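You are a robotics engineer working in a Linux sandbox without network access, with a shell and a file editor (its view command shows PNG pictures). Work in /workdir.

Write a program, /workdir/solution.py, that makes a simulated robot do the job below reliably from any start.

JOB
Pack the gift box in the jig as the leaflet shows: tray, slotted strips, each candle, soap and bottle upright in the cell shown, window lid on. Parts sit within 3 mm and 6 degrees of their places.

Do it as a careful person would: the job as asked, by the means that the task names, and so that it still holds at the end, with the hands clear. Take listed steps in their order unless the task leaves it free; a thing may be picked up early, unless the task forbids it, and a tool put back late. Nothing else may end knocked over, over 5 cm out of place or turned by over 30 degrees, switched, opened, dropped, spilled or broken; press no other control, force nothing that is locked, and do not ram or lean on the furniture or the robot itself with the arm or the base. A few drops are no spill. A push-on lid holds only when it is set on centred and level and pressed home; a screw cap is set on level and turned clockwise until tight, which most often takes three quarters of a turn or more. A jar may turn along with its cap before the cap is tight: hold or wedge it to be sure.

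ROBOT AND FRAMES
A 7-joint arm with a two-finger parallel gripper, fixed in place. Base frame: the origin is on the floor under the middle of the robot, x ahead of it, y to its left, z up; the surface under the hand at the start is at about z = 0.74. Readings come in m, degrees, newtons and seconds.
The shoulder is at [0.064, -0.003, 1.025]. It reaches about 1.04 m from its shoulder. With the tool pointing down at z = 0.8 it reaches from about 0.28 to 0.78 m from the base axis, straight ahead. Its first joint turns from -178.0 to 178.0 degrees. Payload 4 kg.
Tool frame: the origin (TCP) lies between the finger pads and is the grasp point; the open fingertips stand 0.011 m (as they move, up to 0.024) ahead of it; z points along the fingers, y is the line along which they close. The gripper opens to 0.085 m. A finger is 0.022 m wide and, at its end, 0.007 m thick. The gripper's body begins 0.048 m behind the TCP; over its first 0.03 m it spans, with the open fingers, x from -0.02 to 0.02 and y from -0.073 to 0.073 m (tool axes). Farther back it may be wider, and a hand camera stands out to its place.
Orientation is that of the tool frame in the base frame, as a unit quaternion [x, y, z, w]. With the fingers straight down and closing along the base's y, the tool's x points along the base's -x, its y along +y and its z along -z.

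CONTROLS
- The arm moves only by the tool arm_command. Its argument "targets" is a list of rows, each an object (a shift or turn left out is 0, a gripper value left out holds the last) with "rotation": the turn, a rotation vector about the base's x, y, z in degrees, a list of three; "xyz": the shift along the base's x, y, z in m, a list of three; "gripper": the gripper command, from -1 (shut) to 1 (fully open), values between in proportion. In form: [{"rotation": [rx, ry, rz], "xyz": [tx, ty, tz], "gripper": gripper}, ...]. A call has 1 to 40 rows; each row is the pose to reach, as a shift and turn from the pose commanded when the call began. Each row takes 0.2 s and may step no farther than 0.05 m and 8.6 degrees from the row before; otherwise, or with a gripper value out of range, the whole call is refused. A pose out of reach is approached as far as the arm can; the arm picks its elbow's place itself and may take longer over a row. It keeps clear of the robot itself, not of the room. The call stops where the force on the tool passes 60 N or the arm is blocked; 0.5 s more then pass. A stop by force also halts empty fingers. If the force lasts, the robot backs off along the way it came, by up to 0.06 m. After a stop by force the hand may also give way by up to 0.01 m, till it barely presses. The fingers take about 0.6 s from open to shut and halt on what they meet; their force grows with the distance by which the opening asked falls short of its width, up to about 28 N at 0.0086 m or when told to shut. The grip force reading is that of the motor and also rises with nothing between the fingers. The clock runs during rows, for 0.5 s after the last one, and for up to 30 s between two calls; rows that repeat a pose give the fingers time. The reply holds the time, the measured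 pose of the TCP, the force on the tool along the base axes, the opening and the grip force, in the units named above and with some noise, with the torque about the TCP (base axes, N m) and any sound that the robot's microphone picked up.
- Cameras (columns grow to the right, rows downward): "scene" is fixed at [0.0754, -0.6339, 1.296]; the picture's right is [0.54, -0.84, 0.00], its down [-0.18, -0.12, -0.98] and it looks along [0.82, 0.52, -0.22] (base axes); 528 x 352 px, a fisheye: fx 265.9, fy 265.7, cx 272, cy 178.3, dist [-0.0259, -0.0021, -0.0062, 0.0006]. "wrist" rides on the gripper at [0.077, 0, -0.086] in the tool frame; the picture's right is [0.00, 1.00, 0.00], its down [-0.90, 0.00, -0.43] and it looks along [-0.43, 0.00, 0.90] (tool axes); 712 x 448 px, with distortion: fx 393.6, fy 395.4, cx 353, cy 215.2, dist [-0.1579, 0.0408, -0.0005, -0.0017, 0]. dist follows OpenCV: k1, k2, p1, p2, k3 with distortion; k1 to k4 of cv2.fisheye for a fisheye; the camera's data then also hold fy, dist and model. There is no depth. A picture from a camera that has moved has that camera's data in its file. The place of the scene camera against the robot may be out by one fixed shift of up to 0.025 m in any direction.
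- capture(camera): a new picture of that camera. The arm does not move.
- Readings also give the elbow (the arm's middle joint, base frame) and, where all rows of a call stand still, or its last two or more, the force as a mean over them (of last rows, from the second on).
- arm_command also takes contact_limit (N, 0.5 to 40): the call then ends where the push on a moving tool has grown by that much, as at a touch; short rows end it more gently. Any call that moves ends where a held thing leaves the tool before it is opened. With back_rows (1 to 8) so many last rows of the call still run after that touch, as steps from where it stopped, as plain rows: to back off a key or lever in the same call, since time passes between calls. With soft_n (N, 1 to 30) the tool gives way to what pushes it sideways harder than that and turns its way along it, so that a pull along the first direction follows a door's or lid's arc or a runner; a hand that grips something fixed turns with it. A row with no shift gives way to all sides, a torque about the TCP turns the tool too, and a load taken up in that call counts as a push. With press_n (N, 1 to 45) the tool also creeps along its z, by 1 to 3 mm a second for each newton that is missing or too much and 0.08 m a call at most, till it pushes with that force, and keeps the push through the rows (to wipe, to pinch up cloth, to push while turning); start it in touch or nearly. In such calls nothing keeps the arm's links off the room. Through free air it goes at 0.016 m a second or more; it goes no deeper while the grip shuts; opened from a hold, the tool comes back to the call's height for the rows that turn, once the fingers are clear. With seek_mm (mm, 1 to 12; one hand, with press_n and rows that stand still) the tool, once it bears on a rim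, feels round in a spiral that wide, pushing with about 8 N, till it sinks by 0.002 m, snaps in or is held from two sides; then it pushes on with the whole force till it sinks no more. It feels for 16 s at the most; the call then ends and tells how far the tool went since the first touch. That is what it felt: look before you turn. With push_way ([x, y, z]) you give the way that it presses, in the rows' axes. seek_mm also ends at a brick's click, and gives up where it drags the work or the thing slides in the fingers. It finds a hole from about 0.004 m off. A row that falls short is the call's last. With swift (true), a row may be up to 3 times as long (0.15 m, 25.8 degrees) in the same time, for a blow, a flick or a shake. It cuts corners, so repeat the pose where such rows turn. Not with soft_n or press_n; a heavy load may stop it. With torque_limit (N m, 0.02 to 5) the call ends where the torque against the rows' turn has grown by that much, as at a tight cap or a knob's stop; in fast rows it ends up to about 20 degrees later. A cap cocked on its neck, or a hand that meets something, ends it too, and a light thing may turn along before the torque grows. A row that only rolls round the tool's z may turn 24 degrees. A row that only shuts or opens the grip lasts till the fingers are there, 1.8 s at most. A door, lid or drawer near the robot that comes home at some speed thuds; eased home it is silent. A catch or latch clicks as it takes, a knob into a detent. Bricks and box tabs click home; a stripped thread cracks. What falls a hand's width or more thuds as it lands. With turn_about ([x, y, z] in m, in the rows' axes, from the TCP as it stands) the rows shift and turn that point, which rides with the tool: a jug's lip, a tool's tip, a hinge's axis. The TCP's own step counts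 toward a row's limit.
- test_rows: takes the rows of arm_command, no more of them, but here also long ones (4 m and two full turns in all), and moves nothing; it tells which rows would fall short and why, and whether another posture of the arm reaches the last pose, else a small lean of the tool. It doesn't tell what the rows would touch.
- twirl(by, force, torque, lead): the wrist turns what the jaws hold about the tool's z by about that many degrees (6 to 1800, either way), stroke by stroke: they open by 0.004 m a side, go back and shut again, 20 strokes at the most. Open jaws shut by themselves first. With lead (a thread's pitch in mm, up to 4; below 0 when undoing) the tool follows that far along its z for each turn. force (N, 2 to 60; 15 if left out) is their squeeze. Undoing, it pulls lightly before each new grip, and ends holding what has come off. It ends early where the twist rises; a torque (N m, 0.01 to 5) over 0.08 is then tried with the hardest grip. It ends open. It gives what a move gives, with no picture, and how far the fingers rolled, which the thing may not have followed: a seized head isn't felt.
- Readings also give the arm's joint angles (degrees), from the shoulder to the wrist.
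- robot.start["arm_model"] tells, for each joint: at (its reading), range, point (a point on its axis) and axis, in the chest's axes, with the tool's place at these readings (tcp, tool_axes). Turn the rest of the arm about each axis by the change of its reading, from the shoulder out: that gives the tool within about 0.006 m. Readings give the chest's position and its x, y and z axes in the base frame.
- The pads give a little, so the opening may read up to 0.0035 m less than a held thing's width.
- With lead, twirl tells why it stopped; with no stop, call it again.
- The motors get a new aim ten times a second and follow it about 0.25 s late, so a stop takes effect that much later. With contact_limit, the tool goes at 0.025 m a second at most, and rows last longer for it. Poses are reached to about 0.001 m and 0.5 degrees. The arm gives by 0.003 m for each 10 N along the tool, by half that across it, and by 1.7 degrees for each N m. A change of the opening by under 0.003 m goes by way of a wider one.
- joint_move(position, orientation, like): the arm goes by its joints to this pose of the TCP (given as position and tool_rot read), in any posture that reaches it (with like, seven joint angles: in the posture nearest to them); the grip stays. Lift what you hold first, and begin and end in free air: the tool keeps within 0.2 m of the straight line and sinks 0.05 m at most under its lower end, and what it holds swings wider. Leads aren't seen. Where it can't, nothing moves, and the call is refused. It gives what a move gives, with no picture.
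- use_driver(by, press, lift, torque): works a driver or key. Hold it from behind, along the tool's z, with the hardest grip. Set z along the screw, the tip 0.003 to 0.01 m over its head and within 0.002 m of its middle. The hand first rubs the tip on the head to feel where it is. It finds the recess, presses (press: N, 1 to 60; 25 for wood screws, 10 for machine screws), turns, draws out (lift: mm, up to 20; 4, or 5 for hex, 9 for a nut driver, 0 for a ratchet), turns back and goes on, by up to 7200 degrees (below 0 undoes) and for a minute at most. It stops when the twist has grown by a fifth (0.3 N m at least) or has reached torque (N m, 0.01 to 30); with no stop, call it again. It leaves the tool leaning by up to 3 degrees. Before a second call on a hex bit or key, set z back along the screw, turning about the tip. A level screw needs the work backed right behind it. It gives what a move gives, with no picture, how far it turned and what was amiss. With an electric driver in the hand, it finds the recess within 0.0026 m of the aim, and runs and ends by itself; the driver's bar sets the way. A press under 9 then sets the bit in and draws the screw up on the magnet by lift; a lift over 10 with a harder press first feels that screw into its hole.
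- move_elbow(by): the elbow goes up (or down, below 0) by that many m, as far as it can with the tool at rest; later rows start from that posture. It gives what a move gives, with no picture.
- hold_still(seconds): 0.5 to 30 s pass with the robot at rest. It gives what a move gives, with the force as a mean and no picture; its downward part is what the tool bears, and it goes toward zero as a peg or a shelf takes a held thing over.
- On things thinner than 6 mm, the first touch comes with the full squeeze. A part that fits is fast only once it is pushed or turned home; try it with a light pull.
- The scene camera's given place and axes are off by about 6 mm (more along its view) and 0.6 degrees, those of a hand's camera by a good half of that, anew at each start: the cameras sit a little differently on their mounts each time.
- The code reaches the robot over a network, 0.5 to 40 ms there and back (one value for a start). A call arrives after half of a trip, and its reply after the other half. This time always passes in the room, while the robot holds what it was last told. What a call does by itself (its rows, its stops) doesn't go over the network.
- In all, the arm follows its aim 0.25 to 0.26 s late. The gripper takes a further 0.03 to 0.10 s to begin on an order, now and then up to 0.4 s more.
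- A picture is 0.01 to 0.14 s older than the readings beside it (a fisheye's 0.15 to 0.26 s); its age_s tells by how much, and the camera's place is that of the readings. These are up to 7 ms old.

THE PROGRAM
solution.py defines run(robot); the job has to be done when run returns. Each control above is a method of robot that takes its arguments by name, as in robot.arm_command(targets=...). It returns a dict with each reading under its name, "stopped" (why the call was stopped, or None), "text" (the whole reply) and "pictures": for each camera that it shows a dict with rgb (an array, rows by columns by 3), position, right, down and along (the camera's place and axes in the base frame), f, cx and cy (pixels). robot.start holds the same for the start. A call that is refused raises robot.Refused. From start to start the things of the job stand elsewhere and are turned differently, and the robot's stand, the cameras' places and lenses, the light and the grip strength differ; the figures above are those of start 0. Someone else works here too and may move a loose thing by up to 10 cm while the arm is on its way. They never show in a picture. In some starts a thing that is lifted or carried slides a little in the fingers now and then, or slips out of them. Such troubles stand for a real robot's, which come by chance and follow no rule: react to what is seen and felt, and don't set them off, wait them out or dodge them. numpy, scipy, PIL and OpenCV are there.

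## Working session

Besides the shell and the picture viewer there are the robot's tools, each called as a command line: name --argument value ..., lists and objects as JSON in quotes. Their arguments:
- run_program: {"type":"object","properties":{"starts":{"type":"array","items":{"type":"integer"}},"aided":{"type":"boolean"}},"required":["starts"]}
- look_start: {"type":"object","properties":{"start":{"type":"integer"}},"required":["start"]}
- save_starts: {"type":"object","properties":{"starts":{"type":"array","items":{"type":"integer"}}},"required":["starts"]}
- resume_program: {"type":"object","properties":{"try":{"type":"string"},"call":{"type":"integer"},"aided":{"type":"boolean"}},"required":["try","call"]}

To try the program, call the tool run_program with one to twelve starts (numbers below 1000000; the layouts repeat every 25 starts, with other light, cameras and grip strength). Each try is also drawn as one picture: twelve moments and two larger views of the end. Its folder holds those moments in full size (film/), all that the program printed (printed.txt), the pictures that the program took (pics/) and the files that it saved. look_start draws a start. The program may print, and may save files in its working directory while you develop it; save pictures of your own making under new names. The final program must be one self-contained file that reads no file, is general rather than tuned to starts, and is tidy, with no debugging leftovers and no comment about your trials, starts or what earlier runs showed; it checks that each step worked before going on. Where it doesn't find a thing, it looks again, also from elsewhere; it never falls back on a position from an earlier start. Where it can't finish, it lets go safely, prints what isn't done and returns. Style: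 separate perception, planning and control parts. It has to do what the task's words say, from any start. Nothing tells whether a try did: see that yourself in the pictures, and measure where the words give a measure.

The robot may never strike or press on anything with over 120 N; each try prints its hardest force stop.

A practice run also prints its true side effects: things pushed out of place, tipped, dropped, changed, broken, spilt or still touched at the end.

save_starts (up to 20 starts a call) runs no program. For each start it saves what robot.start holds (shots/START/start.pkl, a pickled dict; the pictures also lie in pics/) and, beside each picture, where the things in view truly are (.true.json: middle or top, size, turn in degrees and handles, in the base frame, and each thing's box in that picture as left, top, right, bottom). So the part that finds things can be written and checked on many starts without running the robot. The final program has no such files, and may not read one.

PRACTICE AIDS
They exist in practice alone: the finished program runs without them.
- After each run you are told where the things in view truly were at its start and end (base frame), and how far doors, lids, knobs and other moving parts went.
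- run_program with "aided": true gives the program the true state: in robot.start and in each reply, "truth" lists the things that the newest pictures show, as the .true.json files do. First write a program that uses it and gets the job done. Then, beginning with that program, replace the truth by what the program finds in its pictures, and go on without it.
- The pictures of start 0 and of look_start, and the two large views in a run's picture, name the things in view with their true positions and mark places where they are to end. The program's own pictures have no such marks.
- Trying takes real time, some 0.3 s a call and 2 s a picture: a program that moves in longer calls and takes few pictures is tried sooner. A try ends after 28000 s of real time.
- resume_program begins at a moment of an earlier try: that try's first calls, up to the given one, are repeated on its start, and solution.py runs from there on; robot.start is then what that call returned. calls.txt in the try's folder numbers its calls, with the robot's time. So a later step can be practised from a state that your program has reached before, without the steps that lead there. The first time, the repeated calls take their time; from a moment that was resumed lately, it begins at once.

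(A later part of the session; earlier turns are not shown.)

```bash
cd /workdir && wc -l src/*.py && cat src/00_head.py src/10_picture.py
```

```text
   167 src/00_head.py
   387 src/10_picture.py
   155 src/20_things.py
   213 src/25_goods.py
   130 src/26_tumbled.py
    93 src/27_parts.py
   318 src/30_planning.py
   103 src/40_control.py
   520 src/50_job.py
  2086 total
"""Pack a gift box: tray into the jig, slotted strips, twelve goods as the leaflet shows, lid on.

The file has four parts:
  perception  finds the things in the wrist camera's pictures and reads the leaflet,
  planning    chooses grasps and viewpoints that the arm reaches without touching anything,
  control     moves the arm and the gripper,
  the job     strings these together, checks every step and repeats what did not work.
Lengths are in metres, angles in degrees, and a pose is a 4 x 4 matrix in the base frame.
"""
from collections import namedtuple
from copy import copy
from dataclasses import dataclass
from functools import partial
from itertools import permutations, product

import cv2
import numpy as np
from scipy.spatial.transform import Rotation

MM = 0.001
X, Y, Z = np.eye(3)

# Every part has its origin in the middle of its underside and its x along its length;
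# the jig has it on top of its board. Pairs are half a length and half a width.
TABLE_HEIGHT = 0.74
MAT_THICKNESS = 6 * MM
PAD_CORNERS, PAD_THICKNESS = np.array([(-135.0, -89.0), (135.0, 281.0)]) * MM, 12 * MM
JIG_HALF, JIG_THICKNESS, JIG_BEVEL = np.array([140.0, 110.0]) * MM, 14 * MM, 1.5 * MM
BLOCK_OUTER, BLOCK_HEIGHT = np.array([130.4, 100.8]) * MM, 11.8 * MM
BLOCK_HALF_LENGTH, BLOCK_SPREAD = 25 * MM, 70 * MM
TRAY_HALF, TRAY_STEP = np.array([113.5, 84.0]) * MM, 20 * MM
RIM_OUTER, RIM_INNER = np.array([110.0, 80.5]) * MM, np.array([104.5, 78.0]) * MM
TRAY_HEIGHT, TRAY_FLOOR = 40 * MM, 4 * MM
STRIP_LENGTH = {"long": 214 * MM, "short": 155 * MM}
STRIP_THICKNESS, STRIP_HEIGHT = 3 * MM, 36 * MM
STRIP_PITCH, STRIP_FOOT = 33 * MM, 4 * MM
CELL, SLOT_WIDTH = 53 * MM, 4 * MM
SLOTS = {"long": ((-CELL, 0, CELL), 19 * MM, 35 * MM), "short": ((-CELL / 2, CELL / 2), 1 * MM, 17 * MM)}
GOOD_RADIUS = 19 * MM
GOOD_HEIGHT = {"candle": 52 * MM, "soap": 54 * MM, "bottle": 60 * MM}
CAP_RADIUS, CAP_FACE_RADIUS, CAP_FOOT, BOTTLE_SHOULDER = 11 * MM, 10.35 * MM, 43 * MM, 32 * MM
BOTTLE_LABEL, SOAP_BAND, SOAP_RADIUS = (6.5 * MM, 29 * MM), (16 * MM, 35 * MM), 18.75 * MM
LID_HALF, LID_HEIGHT, LID_FRAME = np.array([114.5, 85.0]) * MM, 51 * MM, 12.2 * MM
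RIBBON_HALF, BOW_HALF, BOW_HEIGHT = 6 * MM, np.array([41.0, 9.0]) * MM, 18 * MM
HEIGHT = {"tray": TRAY_HEIGHT, "long": STRIP_HEIGHT, "short": STRIP_HEIGHT, "lid": LID_HEIGHT, **GOOD_HEIGHT}
LEAFLET_LEAN, LEAFLET_SIZE = 30.0, np.array([0.41, 0.31])
PLAN_HALF, PLAN_CENTRE = np.array([41.0, 32.2]) * MM, np.array([310.0, 45.0]) * MM


class Trouble(Exception):
    """A step did not work."""


@dataclass(eq=False)
class Part:
    """A thing to be packed. Once it is, `seat` is its pose in the tray."""
    kind: str
    pose: np.ndarray
    seat: np.ndarray = None
    lost: bool = False

    @property
    def middle(self):
        return place(self.pose, Z * HEIGHT[self.kind] / 2)

    @property
    def top(self):
        return place(self.pose, Z * HEIGHT[self.kind])


# ======================================================================================
# Geometry
# ======================================================================================

def turn(vector):
    """Rotation matrix of a rotation vector in degrees."""
    return cv2.Rodrigues(np.radians(np.asarray(vector, float)))[0]


def turn_vector(matrix):
    return Rotation.from_matrix(matrix).as_rotvec(degrees=True)


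def frame(position=(0, 0, 0), axes=np.eye(3)):
    pose = np.eye(4)
    pose[:3, :3], pose[:3, 3] = axes, position
    return pose


def flat(position, yaw=0.0):
    return frame(position, turn(Z * yaw))


def place(pose, points):
    """Points given in a pose's own frame, in the outer frame."""
    return np.asarray(points, float) @ pose[:3, :3].T + pose[:3, 3]


def local(pose, points):
    """Points given in the outer frame, in a pose's own frame."""
    return (np.asarray(points, float) - pose[:3, 3]) @ pose[:3, :3]


def inverse(pose):
    return frame(local(pose, (0, 0, 0)), pose[:3, :3].T)


def shifted(pose, shift):
    return frame(pose[:3, 3] + shift, pose[:3, :3])


def swung(pose, point, vector):
    """A pose turned by a rotation vector about a point of the outer frame."""
    return frame(point, turn(vector)) @ shifted(pose, -np.asarray(point))


def norm(vectors):
    return np.linalg.norm(vectors, axis=-1)


def unit(vectors):
    return vectors / np.maximum(norm(vectors), 1e-12)[..., None]


def wrap(angle, period=360):
    return (angle + period / 2) % period - period / 2


def bearing(vector):
    return np.degrees(np.arctan2(vector[1], vector[0]))


def angle_between(a, b):
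    return np.degrees(np.arccos(np.clip(unit(a) @ unit(b), -1, 1)))


def tilt(pose):
    return angle_between(pose[:3, 2], Z)


def level(pose, height=None):
    """A pose turned upright, and brought to a height if one is given."""
    return flat((*pose[:2, 3], pose[2, 3] if height is None else height), bearing(pose[:3, 0]))


def pointing(position, axis, side=X):
    """A pose with its z along `axis` and its x as near to `side` as may be."""
    z = unit(np.asarray(axis, float))
    y = unit(np.cross(z, side if abs(z @ side) < 0.99 else Z))
    return frame(position, np.column_stack([np.cross(y, z), y, z]))


def apart(a, b):
    """Distance and angle between two poses."""
    return norm(a[:3, 3] - b[:3, 3]), norm(turn_vector(a[:3, :3].T @ b[:3, :3]))


def blend(a, b, share):
    swing = turn_vector(b[:3, :3] @ a[:3, :3].T)
    return frame(a[:3, 3] + share * (b[:3, 3] - a[:3, 3]), turn(share * swing) @ a[:3, :3])


def fingertip(opening):
    """How far the fingertips stand ahead of the TCP; they move on an arc."""
    return np.sqrt(0.0575 ** 2 - (opening / 2 - 0.0057) ** 2) - 0.033


# ======================================================================================
# Perception: pictures
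# ======================================================================================

# A colour is a stretch in the plane (log red/green, log blue/green), which shade hardly
# changes, with a tolerance. The bench top serves as the white balance.
BENCH_CHROMA = np.array([-0.11, -0.22])
COLOURS = {
    "bench": [((-0.11, -0.22), (-0.12, -0.23), 0.06)],
    "grey": [((0.02, 0.02), (0.05, -0.03), 0.06)],
    "paper": [((0.09, -0.12), (0.10, -0.14), 0.05)],
    "jig": [((0.28, -0.20), (0.52, -0.45), 0.07)],
    "kraft": [((0.27, -0.38), (0.58, -0.90), 0.12)],
    "brown": [((0.28, -0.26), (0.55, -0.85), 0.15), ((0.28, -0.20), (0.52, -0.45), 0.09)],
    "ribbon": [((0.66, 0.05), (0.90, 0.14), 0.11)],
    "candle": [((-0.24, -0.40), (-0.50, -0.75), 0.12)],
    "soap": [((0.38, 0.00), (0.52, 0.06), 0.13)],
    "amber": [((0.74, 0.35), (0.86, -1.40), 0.17)],
}


class Camera:
    """What is learnt about the wrist camera: how it sits on its mount, and its colour cast."""

    def __init__(self):
        self.mount = np.zeros(6)
        self.cast = None

    def balance(self, chroma):
        centre = BENCH_CHROMA
        for radius in (0.09, 0.06, 0.04):
            near = chroma[norm(chroma - centre) < radius]
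            if len(near) < 200:
                return np.zeros(2)
            centre = np.median(near, axis=0)
        self.cast = centre - BENCH_CHROMA
        return self.cast


def camera_pose(data):
    u, _, v = np.linalg.svd(np.column_stack([data["right"], data["down"], data["along"]]))
    return frame(data["position"], u @ v)


class Picture:
    """A picture of the wrist camera, with the hand's pose and opening at that moment."""

    def __init__(self, data, camera, tool, opening):
        self.camera, self.tool = camera, tool
        self.rgb = np.asarray(data["rgb"], np.float32)
        self.nominal = camera_pose(data)
        self.focal = np.array([data["f"], data.get("fy", data["f"])])
        self.centre = np.array([data["cx"], data["cy"]])
        self.distortion = np.array(data.get("dist", np.zeros(5)), float)
        self.logs = np.log(cv2.GaussianBlur(self.rgb, (0, 0), 0.8) + 2)
        chroma = self.logs[..., [0, 2]] - self.logs[..., [1]]
        cast = camera.balance(chroma[::4, ::4]) if camera.cast is None else camera.cast
        self.chroma = (chroma - cast).astype(np.float32)
        self.free = self._free_of_fingers(opening)
        self._colours = {}

    def pose(self, mount=None):
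        mount = self.camera.mount if mount is None else mount
        return self.nominal @ frame(mount[:3], turn(mount[3:]))

    @property
    def eye(self):
        return self.pose()[:3, 3]

    def project(self, points, mount=None):
        seen = local(self.pose(mount), points)
        ideal = seen[..., :2] / np.maximum(seen[..., 2:], 1e-3)
        x, y = ideal[..., 0], ideal[..., 1]
        r2 = np.minimum(x * x + y * y, 3)
        k1, k2, p1, p2, k3 = self.distortion
        skew = np.stack([2 * p1 * x * y + p2 * (r2 + 2 * x * x), p1 * (r2 + 2 * y * y) + 2 * p2 * x * y], -1)
        bent = ideal * (1 + r2 * (k1 + r2 * (k2 + r2 * k3)))[..., None] + skew * (r2 < 3)[..., None]
        return bent * self.focal + self.centre

    def rays(self, pixels):
        bent = (np.asarray(pixels, float).reshape(-1, 1, 2) - self.centre) / self.focal
        ideal = cv2.undistortPoints(bent, np.eye(3), self.distortion).reshape(-1, 2)
        return unit(np.column_stack([ideal, np.ones(len(ideal))]) @ self.pose()[:3, :3].T)

    def colour(self, name):
        """For each pixel, from 0 to 1, how well it matches a named colour."""
        if name not in self._colours:
            self._colours[name] = colour_match(self.chroma, name)
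        return self._colours[name]

    def read(self, image, pixels):
        """Values of an image of this picture's size between its pixels."""
        grid = np.clip(pixels, -9, 9999).astype(np.float32).reshape(-1, pixels.shape[-2], 2)
        values = cv2.remap(image, grid, None, cv2.INTER_LINEAR, borderValue=0)
        return values.reshape(pixels.shape[:-1] + image.shape[2:])

    def shows(self, pixels):
        return self.read(self.free, pixels) > 0.99

    def sample(self, name, points):
        """Colour match where points appear; NaN where they are out of sight."""
        pixels = self.project(points)
        return np.where(self.shows(pixels), self.read(self.colour(name), pixels), np.nan)

    def _free_of_fingers(self, opening):
        free = np.zeros(self.rgb.shape[:2], np.uint8)
        free[3:-3, 3:-3] = 1
        for side, piece in product((-1, 1), finger_pieces(opening, margin=1.5 * MM)):
            pixels = self.project(place(self.tool, piece * (1, side, 1)))
            cv2.fillConvexPoly(free, cv2.convexHull(np.clip(pixels, -3000, 3000).astype(np.int32)), 0)
        return free.astype(np.float32)


def colour_match(chroma, name):
    match = 0
    for start, end, tolerance in COLOURS[name]:
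        run = np.subtract(end, start).astype(np.float32)
        a, b = chroma[..., 0] - np.float32(start[0]), chroma[..., 1] - np.float32(start[1])
        share = np.clip((a * run[0] + b * run[1]) / (run @ run), 0, 1)
        miss = ((a - share * run[0]) ** 2 + (b - share * run[1]) ** 2) / np.float32(tolerance ** 2)
        match = np.maximum(match, 1 / (1 + miss ** 3))
    return match


def finger_pieces(opening, margin=0.0):
    """Corners of the convex pieces of the finger on the tool's +y side."""
    face, tip = opening / 2, fingertip(opening)

    def section(back, half_width, inner, outer):
        return [(x, y, tip - back) for x in (-half_width - margin, half_width + margin) for y in (inner, outer + margin)]

    end = section(-margin, 0.011, face - margin / 3, face + 0.007)
    root = section(0.037, 0.011, face - margin / 3, face + 0.014)
    joint = section(0.039, 0.019, face + 0.001, face + 0.018)
    knuckle = section(0.047, 0.019, face + 0.001, face + 0.031)
    palm = section(tip + 0.064, 0.019, 0.010, 0.066 + face / 6)
    return [np.array(a + b) for a, b in ((end, root), (joint, knuckle), (knuckle, palm))]


# ======================================================================================
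# Perception: fitting the edges of a known shape to pictures
# ======================================================================================

# Points on edges, in a part's frame, with the edges' direction and the way out of the face
# that they bound. `look` is that face's colour, "bright" (brighter than what lies beyond)
# or "any".
Edges = namedtuple("Edges", "points along outward look")
Fit = namedtuple("Fit", "pose support count")
MOUNT_SLACK = [3 * MM, 3 * MM, 5 * MM, 0.3, 0.3, 0.3]


def line(start, end, outward, look, spacing=6 * MM):
    start, end = np.asarray(start, float), np.asarray(end, float)
    count = max(2, int(norm(end - start) / spacing))
    points = start + np.outer((np.arange(count) + 0.5) / count, end - start)
    return Edges(points, np.tile(unit(end - start), (count, 1)), np.tile(outward, (count, 1)).astype(float), look)


def rectangle(half, height, look, inward=False, spacing=6 * MM):
    edges = []
    for out, run in ((X, Y), (-X, Y), (Y, X), (-Y, X)):
        middle, reach = out * (*half, 0) + Z * height, run * (*half, 0) * 0.96
        edges.append(line(middle - reach, middle + reach, -out if inward else out, look, spacing))
    return edges


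def some(edges, keep):
    return Edges(edges.points[keep], edges.along[keep], edges.outward[keep], edges.look)


def box(half, bottom, top):
    return np.array([(-half[0], -half[1], bottom), (half[0], half[1], top)])


def crosses(corners, eye, points, beyond=False):
    """Whether the sight lines to points pass through a box before them, or also beyond them."""
    run = points - eye
    run = np.where(np.abs(run) < 1e-9, 1e-9, run)
    ends = (corners[:, None] - eye) / run
    enter, leave = ends.min(axis=0).max(axis=1), ends.max(axis=0).min(axis=1)
    return (enter < leave) & (leave > 0) & (beyond | (enter < 1))


def silhouette(boxes, eye, look, spacing=6 * MM):
    """The outline of a body made of boxes, as seen from `eye`."""
    edges = []
    for index, corners in enumerate(boxes):
        for axis, i, j in product(range(3), (0, 1), (0, 1)):
            a, b = (axis + 1) % 3, (axis + 2) % 3
            out_a, out_b = np.eye(3)[a] * (2 * i - 1), np.eye(3)[b] * (2 * j - 1)
            ends = corners.copy()
            ends[:, a], ends[:, b] = corners[i, a], corners[j, b]
            if ((eye - ends[0]) @ out_a > 0) == ((eye - ends[0]) @ out_b > 0):
                continue
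            edge = line(ends[0], ends[1], out_a + out_b, look, spacing)
            for other in boxes[:index] + boxes[index + 1:]:
                edge = some(edge, ~crosses(other, eye, edge.points, beyond=True))
            edges.append(edge)
    return edges


def project_edges(picture, pose, edges):
    """For each look, the edge points in the part's and the base frame, their pixels and outward normals."""
    for look in sorted({edge.look for edge in edges if len(edge.points)}):
        own, along, outward = (np.concatenate([edge[k] for edge in edges if edge.look == look]) for k in range(3))
        points = place(pose, np.array([own, own + along * 1e-4, own + outward * 1e-4]))
        pixels, ahead, beside = picture.project(points)
        normal = unit(ahead - pixels)[:, ::-1] * (1, -1)
        normal *= np.sign(np.sum((beside - pixels) * normal, axis=1))[:, None]
        yield look, own, points[0], pixels, normal


def rank_edges(poses, shifts, outline, pictures, width=2 * MM):
    """Try each pose at each shift; returns each at its best shift, with its score."""
    ranked = []
    for pose in poses:
        score = np.zeros(len(shifts))
        for picture in pictures:
            for look, _, points, _, normal in project_edges(picture, pose, outline(local(pose, picture.eye))):
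                centre = points.mean(axis=0)
                pixels = picture.project(points) + (picture.project(centre + shifts) - picture.project(centre))[:, None]
                step = normal * max(2.0, width * picture.focal[0] / norm(centre - picture.eye))
                image = picture.colour(look) if look in COLOURS else picture.logs
                fall = picture.read(image, pixels - step) - picture.read(image, pixels + step)
                if look not in COLOURS:
                    fall = np.clip((fall.mean(axis=-1) if look == "bright" else norm(fall) / np.sqrt(3)) / 0.35, -1, 1)
                score += np.sum((fall - 0.3) * picture.shows(pixels), axis=1)
        ranked.append((score.max(), shifted(pose, shifts[score.argmax()])))
    return ranked


def scan_edges(*arguments):
    """Poses at their best shifts, the best first."""
    return [pose for _, pose in sorted(rank_edges(*arguments), key=lambda rank: -rank[0])]


def lattice(half, step, heights=(0.0,)):
    ticks = np.arange(-round(half / step), round(half / step) + 1) * step
    return np.array(list(product(ticks, ticks, heights)))


def match_edges(picture, pose, edges, reach):
    """Search across projected edges for those in the picture.

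    Returns the part's points in sight, the pixels found, their normals and which were found.
    """
    results = []
    for look, own, points, pixels, normal in project_edges(picture, pose, edges):
        shown = picture.shows(pixels[:, None] + normal[:, None] * [[-2], [2]]).all(axis=1)
        if not shown.any():
            continue
        own, points, pixels, normal = (a[shown] for a in (own, points, pixels, normal))
        tangent = normal[:, ::-1] * (1, -1)
        span = np.maximum(reach * picture.focal[0] / norm(points - picture.eye), 1.5)
        steps = np.arange(-np.ceil(span.max()) - 3, np.ceil(span.max()) + 3.1, 0.5)
        across = pixels[:, None] + normal[:, None] * steps[:, None]

        def profile(image):
            return sum(picture.read(image, across + k * tangent[:, None]) for k in (-1.5, -0.5, 0.5, 1.5)) / 4

        colours = profile(picture.rgb)
        fall = colours[:, 3:-5] + colours[:, 2:-6] - colours[:, 5:-3] - colours[:, 6:-2]
        slope = np.maximum(fall.mean(axis=2), 0) if look == "bright" else norm(fall) / np.sqrt(3)
        offsets = steps[4:-4]
        score = np.sqrt(slope) * (slope > 3) * picture.shows(across[:, 4:-4])
        if look in COLOURS:
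            match = profile(picture.colour(look))
            score = score * np.maximum(match[:, :-8] - match[:, 8:] - 0.2, 0)
        score = score * np.maximum(1 - 0.5 * (offsets / span[:, None]) ** 2, 0) * (np.abs(offsets) <= span[:, None])
        before, at, after = slope[:, :-2], slope[:, 1:-1], slope[:, 2:]
        score = score[:, 1:-1] * ((at >= before) & (at > after))
        best = np.arange(len(own)), score.argmax(axis=1)
        fraction = 0.5 * (before - after)[best] / np.minimum((before - 2 * at + after)[best], -1e-6)
        offset = offsets[1:-1][best[1]] + 0.5 * np.clip(fraction, -1, 1)
        results.append((own, pixels + normal * offset[:, None], normal, score[best] > 0))
    return [np.concatenate(column) for column in zip(*results)]


def nudged(pose, change):
    return pose @ frame(change[:3], turn(change[3:6]))


def fit_edges(guess, outline, pictures, reach, slack, calibrate=False):
    """Move a part from a guessed pose until its edges lie on those in the pictures.

    `outline(eye)` gives the edges that an eye in the part's frame sees, `reach` is how far off
    they may be, and `slack` how far the part may shift along and turn about its own axes.
    With `calibrate`, the camera's seat on its mount is fitted along with the part.
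    """
    camera = pictures[0].camera
    slack = np.concatenate([slack, MOUNT_SLACK if calibrate else []])
    state = np.concatenate([np.zeros(6), camera.mount if calibrate else []]) / slack
    reaches = [reach * 0.6 ** k for k in range(12) if reach * 0.6 ** k > 1.2 * MM] + [1.2 * MM, 1.0 * MM]
    support, count = 0.0, 0
    for reach in reaches:
        pose = nudged(guess, state * slack)
        matches = [(p, match_edges(p, pose, outline(local(pose, p.eye)), reach)) for p in pictures]
        matches = [(p, found) for p, found in matches if found]
        if not matches:
            return Fit(pose, 0.0, 0)

        def misses(values):
            values = values * slack
            moved, mount = nudged(guess, values), values[6:] if calibrate else None
            return np.concatenate([np.sum((p.project(place(moved, own), mount) - pixels) * normal, axis=1)[found]
                                   for p, (own, pixels, normal, found) in matches])

        pixel = np.mean([norm(pose[:3, 3] - p.eye) / p.focal[0] for p, _ in matches])
        scale = max(0.4, 0.25 * reach / pixel)
        miss = misses(state)
        jacobian = np.column_stack([(misses(state + 1e-3 * step) - miss) / 1e-3 for step in np.eye(len(state))])
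        change = np.zeros(len(state))
        for _ in range(6):
            weight = 1 / (1 + ((miss + jacobian @ change) / scale) ** 2) / (2.5 * scale) ** 2
            stiffness = jacobian.T @ (jacobian * weight[:, None]) + np.eye(len(state))
            change = -np.linalg.solve(stiffness, jacobian.T @ (weight * miss) + state)
        state = state + change
        if calibrate:
            camera.mount = (state * slack)[6:]
        count = int(np.sum(np.abs(misses(state)) < max(1.0, 0.55 * MM / pixel)))
        support = count / sum(len(found[0]) for _, found in matches)
    return Fit(nudged(guess, state * slack), support, count)


def slack(x, y, z, roll, pitch, yaw):
    """How far a part may be off, given in millimetres and degrees."""
    return np.array([x * MM, y * MM, z * MM, roll, pitch, yaw])


# ======================================================================================
# Perception: searching the bench for a shape
# ======================================================================================

def ground_grid(centre, half, height, step):
    x, y = np.meshgrid(np.arange(-half, half, step), np.arange(-half, half, step))
    return np.stack([x + centre[0], y + centre[1], np.full_like(x, height)], axis=-1)


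def evidence(pictures, colour, points, strict=True):
    """From -1 to 1, whether points show a colour (in all pictures if `strict`); 0 if unseen."""
    stack = np.array([picture.sample(colour, points) for picture in pictures])
    seen = np.isfinite(stack)
    value = np.where(seen, stack, 1).min(axis=0) if strict else np.nansum(stack, axis=0) / np.maximum(seen.sum(axis=0), 1)
    return np.where(seen.any(axis=0), 2 * value - 1, 0).astype(np.float32)


def search(layers, grid, radius, yaws, keep=1):
    """The best level poses of a pattern, each with its score of at most 1.

    A layer is a map of evidence on `grid` with a function that tells where, in the part's
    frame, the evidence should be there (1) and where it should not (-1).
    """
    step = grid[0, 1, 0] - grid[0, 0, 0]
    ticks = np.arange(-int(radius / step), int(radius / step) + 1) * step
    window = np.stack(np.meshgrid(ticks, ticks, [0.0]), axis=-1)[:, :, 0]
    scores = []
    for yaw in yaws:
        own, total, parts = local(flat((0, 0, 0), yaw), window), 0, 0
        for values, pattern in layers:
            wanted = pattern(own[..., 0], own[..., 1])
            signs = [sign for sign in (1, -1) if np.any(wanted == sign)]
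            kernel = sum(sign * (wanted == sign) / np.sum(wanted == sign) for sign in signs)
            total = total + cv2.filter2D(values, -1, kernel.astype(np.float32), borderType=cv2.BORDER_CONSTANT)
            parts += len(signs)
        scores.append(total / parts)
    best, which = np.max(scores, axis=0), np.argmax(scores, axis=0)
    found = []
    for _ in range(keep):
        at = np.unravel_index(best.argmax(), best.shape)
        found.append((float(best[at]), flat(grid[at], yaws[which[at]])))
        best[norm(grid - grid[at]) < radius] = -1
    return found


def outside(x, y, half):
    """How far points lie outside a rectangle (inside: below 0)."""
    return np.maximum(np.abs(x) - half[0], np.abs(y) - half[1])


def slab(half, depth, rim):
    """Pattern of a rectangle: filled to `depth` from its edge, with a clear `rim` around it."""
    def pattern(x, y):
        distance = outside(x, y, half)
        return ((distance < 0) & (distance > -depth)).astype(int) - ((distance > 0) & (distance < rim))
    return pattern
```

```bash
cd /workdir && cat src/20_things.py
```

```text
# ======================================================================================
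# Perception: the jig, the tray, the strips and the lid
# ======================================================================================

SLIDING = slack(10, 10, 0.03, 0.02, 0.02, 2)


def board_outline(eye):
    return rectangle(JIG_HALF, -JIG_BEVEL, "brown")


def jig_outline(eye):
    edges = [edge for edge in board_outline(eye) if (eye - edge.points[0]) @ edge.outward[0] < 0]
    blocks = [(s * BLOCK_OUTER[0] * X, s * X, Y) for s in (-1, 1)]
    blocks += [(s * BLOCK_OUTER[1] * Y + t * BLOCK_SPREAD * X, s * Y, X) for s, t in product((-1, 1), (-1, 1))]
    for middle, out, run in blocks:
        top = middle + BLOCK_HEIGHT * Z
        edges.append(line(top - run * BLOCK_HALF_LENGTH * 0.9, top + run * BLOCK_HALF_LENGTH * 0.9, out, "bright"))
        for side in (-run, run):
            corner = top + side * BLOCK_HALF_LENGTH
            edges.append(line(corner - out * 0.002, corner - out * 0.011, side, "bright", 3 * MM))
    return edges


def find_jig(pictures):
    """The jig, with its x to the robot's right and its y away from the robot, or None."""
    grid = ground_grid((0.45, 0.2), 0.65, TABLE_HEIGHT + JIG_THICKNESS, 6 * MM)
    layers = [(evidence(pictures, "jig", grid), slab(JIG_HALF, 0.2, 0)),
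              (evidence(pictures, "brown", grid), slab(JIG_HALF, 0.02, 0.02))]
    (score, pose), = search(layers, grid, 0.21, np.arange(0, 180, 3))
    if score < 0.4:
        return None
    if pose[:2, 1] @ pose[:2, 3] < 0:
        pose = pose @ flat((0, 0, 0), 180)
    fit = fit_edges(pose, board_outline, pictures, 12 * MM, slack(10, 10, 3, 0.5, 0.5, 3))
    return fit.pose if fit.support > 0.4 else None


def calibrate_on_jig(jig, pictures):
    """Fit the jig and the camera's mount together to pictures taken from several sides."""
    rough = fit_edges(level(jig, TABLE_HEIGHT + JIG_THICKNESS), board_outline, pictures, 14 * MM, SLIDING, calibrate=True)
    return fit_edges(rough.pose, jig_outline, pictures, 2 * MM, SLIDING, calibrate=True)


def refit_jig(guess, pictures):
    fit = fit_edges(level(guess, TABLE_HEIGHT + JIG_THICKNESS), board_outline, pictures, 8 * MM, SLIDING)
    return fit.pose if fit.support > 0.55 else None


def tray_silhouette(eye):
    return silhouette([box(TRAY_HALF, 0, TRAY_STEP), box(RIM_OUTER, TRAY_STEP, TRAY_HEIGHT)], eye, "brown")


def tray_rim(eye, spacing=6 * MM):
    """Both edges of the rim's top, which is lit better than the walls below it."""
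    edges = rectangle(RIM_OUTER, TRAY_HEIGHT, "bright", spacing=spacing)
    for edge in rectangle(RIM_INNER, TRAY_HEIGHT, "bright", inward=True, spacing=spacing):
        if (eye - edge.points[0]) @ edge.outward[0] > 0.1 * eye[2]:
            edges.append(some(edge, np.abs(np.abs(edge.points[:, 1]) - CELL / 2) > 6 * MM))
    return edges


def tray_outline(eye):
    return tray_silhouette(eye) + tray_rim(eye)


def refine_tray(guess, pictures, reach):
    """The silhouette guides best on the bench, and the rim on the jig, which is brown too."""
    roughs = [fit_edges(guess, outline, pictures, reach, slack(10, 10, 5, 3, 3, 4)) for outline in (tray_silhouette, tray_rim)]
    return max((fit_edges(rough.pose, tray_outline, pictures, 1.5 * MM, slack(3, 3, 3, 2, 2, 2)) for rough in roughs),
               key=lambda fit: fit.count)


def find_tray(pictures, near, within):
    grid = ground_grid(near, within + 0.15, TABLE_HEIGHT + MAT_THICKNESS + TRAY_HEIGHT, 5 * MM)
    layers = [(evidence(pictures, "kraft", grid), slab(RIM_OUTER, 0.2, 0.02))]
    fits = [refine_tray(shifted(pose, -TRAY_HEIGHT * Z), pictures, 12 * MM)
            for score, pose in search(layers, grid, 0.17, np.arange(0, 180, 3), keep=2) if score > 0.35]
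    return best_fit(fits)


def best_fit(fits, support=0.5, count=30):
    return max((fit for fit in fits if fit.support > support and fit.count > count), key=lambda fit: fit.count, default=None)


def strip_outline(kind, buried=0.0):
    """Edges of a strip whose lowest `buried` is hidden."""
    half = np.array([STRIP_LENGTH[kind], STRIP_THICKNESS]) / 2

    def outline(eye):
        edges = silhouette([box(half, buried, STRIP_HEIGHT)], eye, "brown", 4 * MM)
        edges = [edge for edge in edges if not buried or edge.points[:, 2].max() > buried + MM]
        creases = rectangle(half, STRIP_HEIGHT, "bright")
        return edges + [edge for edge in creases if (eye - edge.points[0]) @ edge.outward[0] > 0 and eye[2] > STRIP_HEIGHT]
    return outline


RACK = ["short"] * 3 + ["long"] * 2


def refine_standing_strip(kind, guess, pictures, reach):
    return fit_edges(guess, strip_outline(kind, PAD_THICKNESS - STRIP_FOOT), pictures, reach, slack(5, 4, 0.5, 2, 0.3, 2))


def find_rack(pictures, jig):
    """The poses of the five strips that stand in the pad, from near to far, or None."""
    def pattern(x, y):
        wanted = np.zeros(x.shape, int)
        for index, kind in enumerate(RACK):
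            off, end = np.abs(y - (index - 2) * STRIP_PITCH), np.abs(x) - STRIP_LENGTH[kind] / 2
            wanted += (off < 2.5 * MM) & (end < 0)
            wanted -= (off < 2.5 * MM) & (end > 4 * MM) & (end < 0.03) | (np.abs(off - 0.014) < 2 * MM) & (end < 0)
        return wanted

    foot = TABLE_HEIGHT + STRIP_FOOT
    grid = ground_grid(place(jig, (-0.33, -0.08, 0)), 0.27, foot + 0.7 * STRIP_HEIGHT, 2.5 * MM)
    yaws = bearing(jig[:3, 0]) + np.arange(-20, 20.1, 1.5)
    (score, rack), = search([(evidence(pictures, "brown", grid, strict=False), pattern)], grid, 0.16, yaws)
    rack[2, 3] = foot
    fits = [refine_standing_strip(kind, rack @ frame((index - 2) * STRIP_PITCH * Y), pictures, 6 * MM)
            for index, kind in enumerate(RACK)]
    return [fit.pose for fit in fits] if score > 0.25 and all(fit.support > 0.3 for fit in fits) else None


def lid_silhouette(eye):
    return silhouette([box(LID_HALF, 0, LID_HEIGHT)], eye, "brown")


def lid_outline(eye):
    edges = lid_silhouette(eye) + rectangle(LID_HALF - LID_FRAME, LID_HEIGHT, "bright", inward=True)
    edges += [edge for edge in rectangle(LID_HALF, LID_HEIGHT, "bright") if (eye - edge.points[0]) @ edge.outward[0] > 0]
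    edges = [some(edge, np.abs(edge.points[:, 0]) > RIBBON_HALF + 3 * MM) for edge in edges]
    for across, along in product((-1, 1), (-1, 1)):
        start = np.array([across * RIBBON_HALF, along * 0.025, LID_HEIGHT])
        edges.append(line(start, start + along * 0.055 * Y, across * X, "ribbon"))
    return edges


def refine_lid(guess, pictures, reach):
    rough = fit_edges(guess, lid_silhouette, pictures, reach, slack(10, 10, 5, 3, 3, 4))
    return fit_edges(rough.pose, lid_outline, pictures, 2.5 * MM, slack(3, 3, 3, 2, 2, 2))


def find_lid(pictures, near, within):
    def ribbon(x, y):
        return (outside(x, y, (RIBBON_HALF, LID_HALF[1])) < 0).astype(int)

    grid = ground_grid(near, within + 0.15, TABLE_HEIGHT + PAD_THICKNESS + LID_HEIGHT, 4 * MM)
    layers = [(evidence(pictures, "kraft", grid, strict=False), slab(LID_HALF, LID_FRAME, 0.02)),
              (evidence(pictures, "ribbon", grid, strict=False), ribbon)]
    fits = [refine_lid(shifted(pose, -LID_HEIGHT * Z), pictures, 12 * MM)
            for score, pose in search(layers, grid, 0.17, np.arange(0, 180, 3), keep=2) if score > 0.15]
    return best_fit(fits, support=0.4)
```

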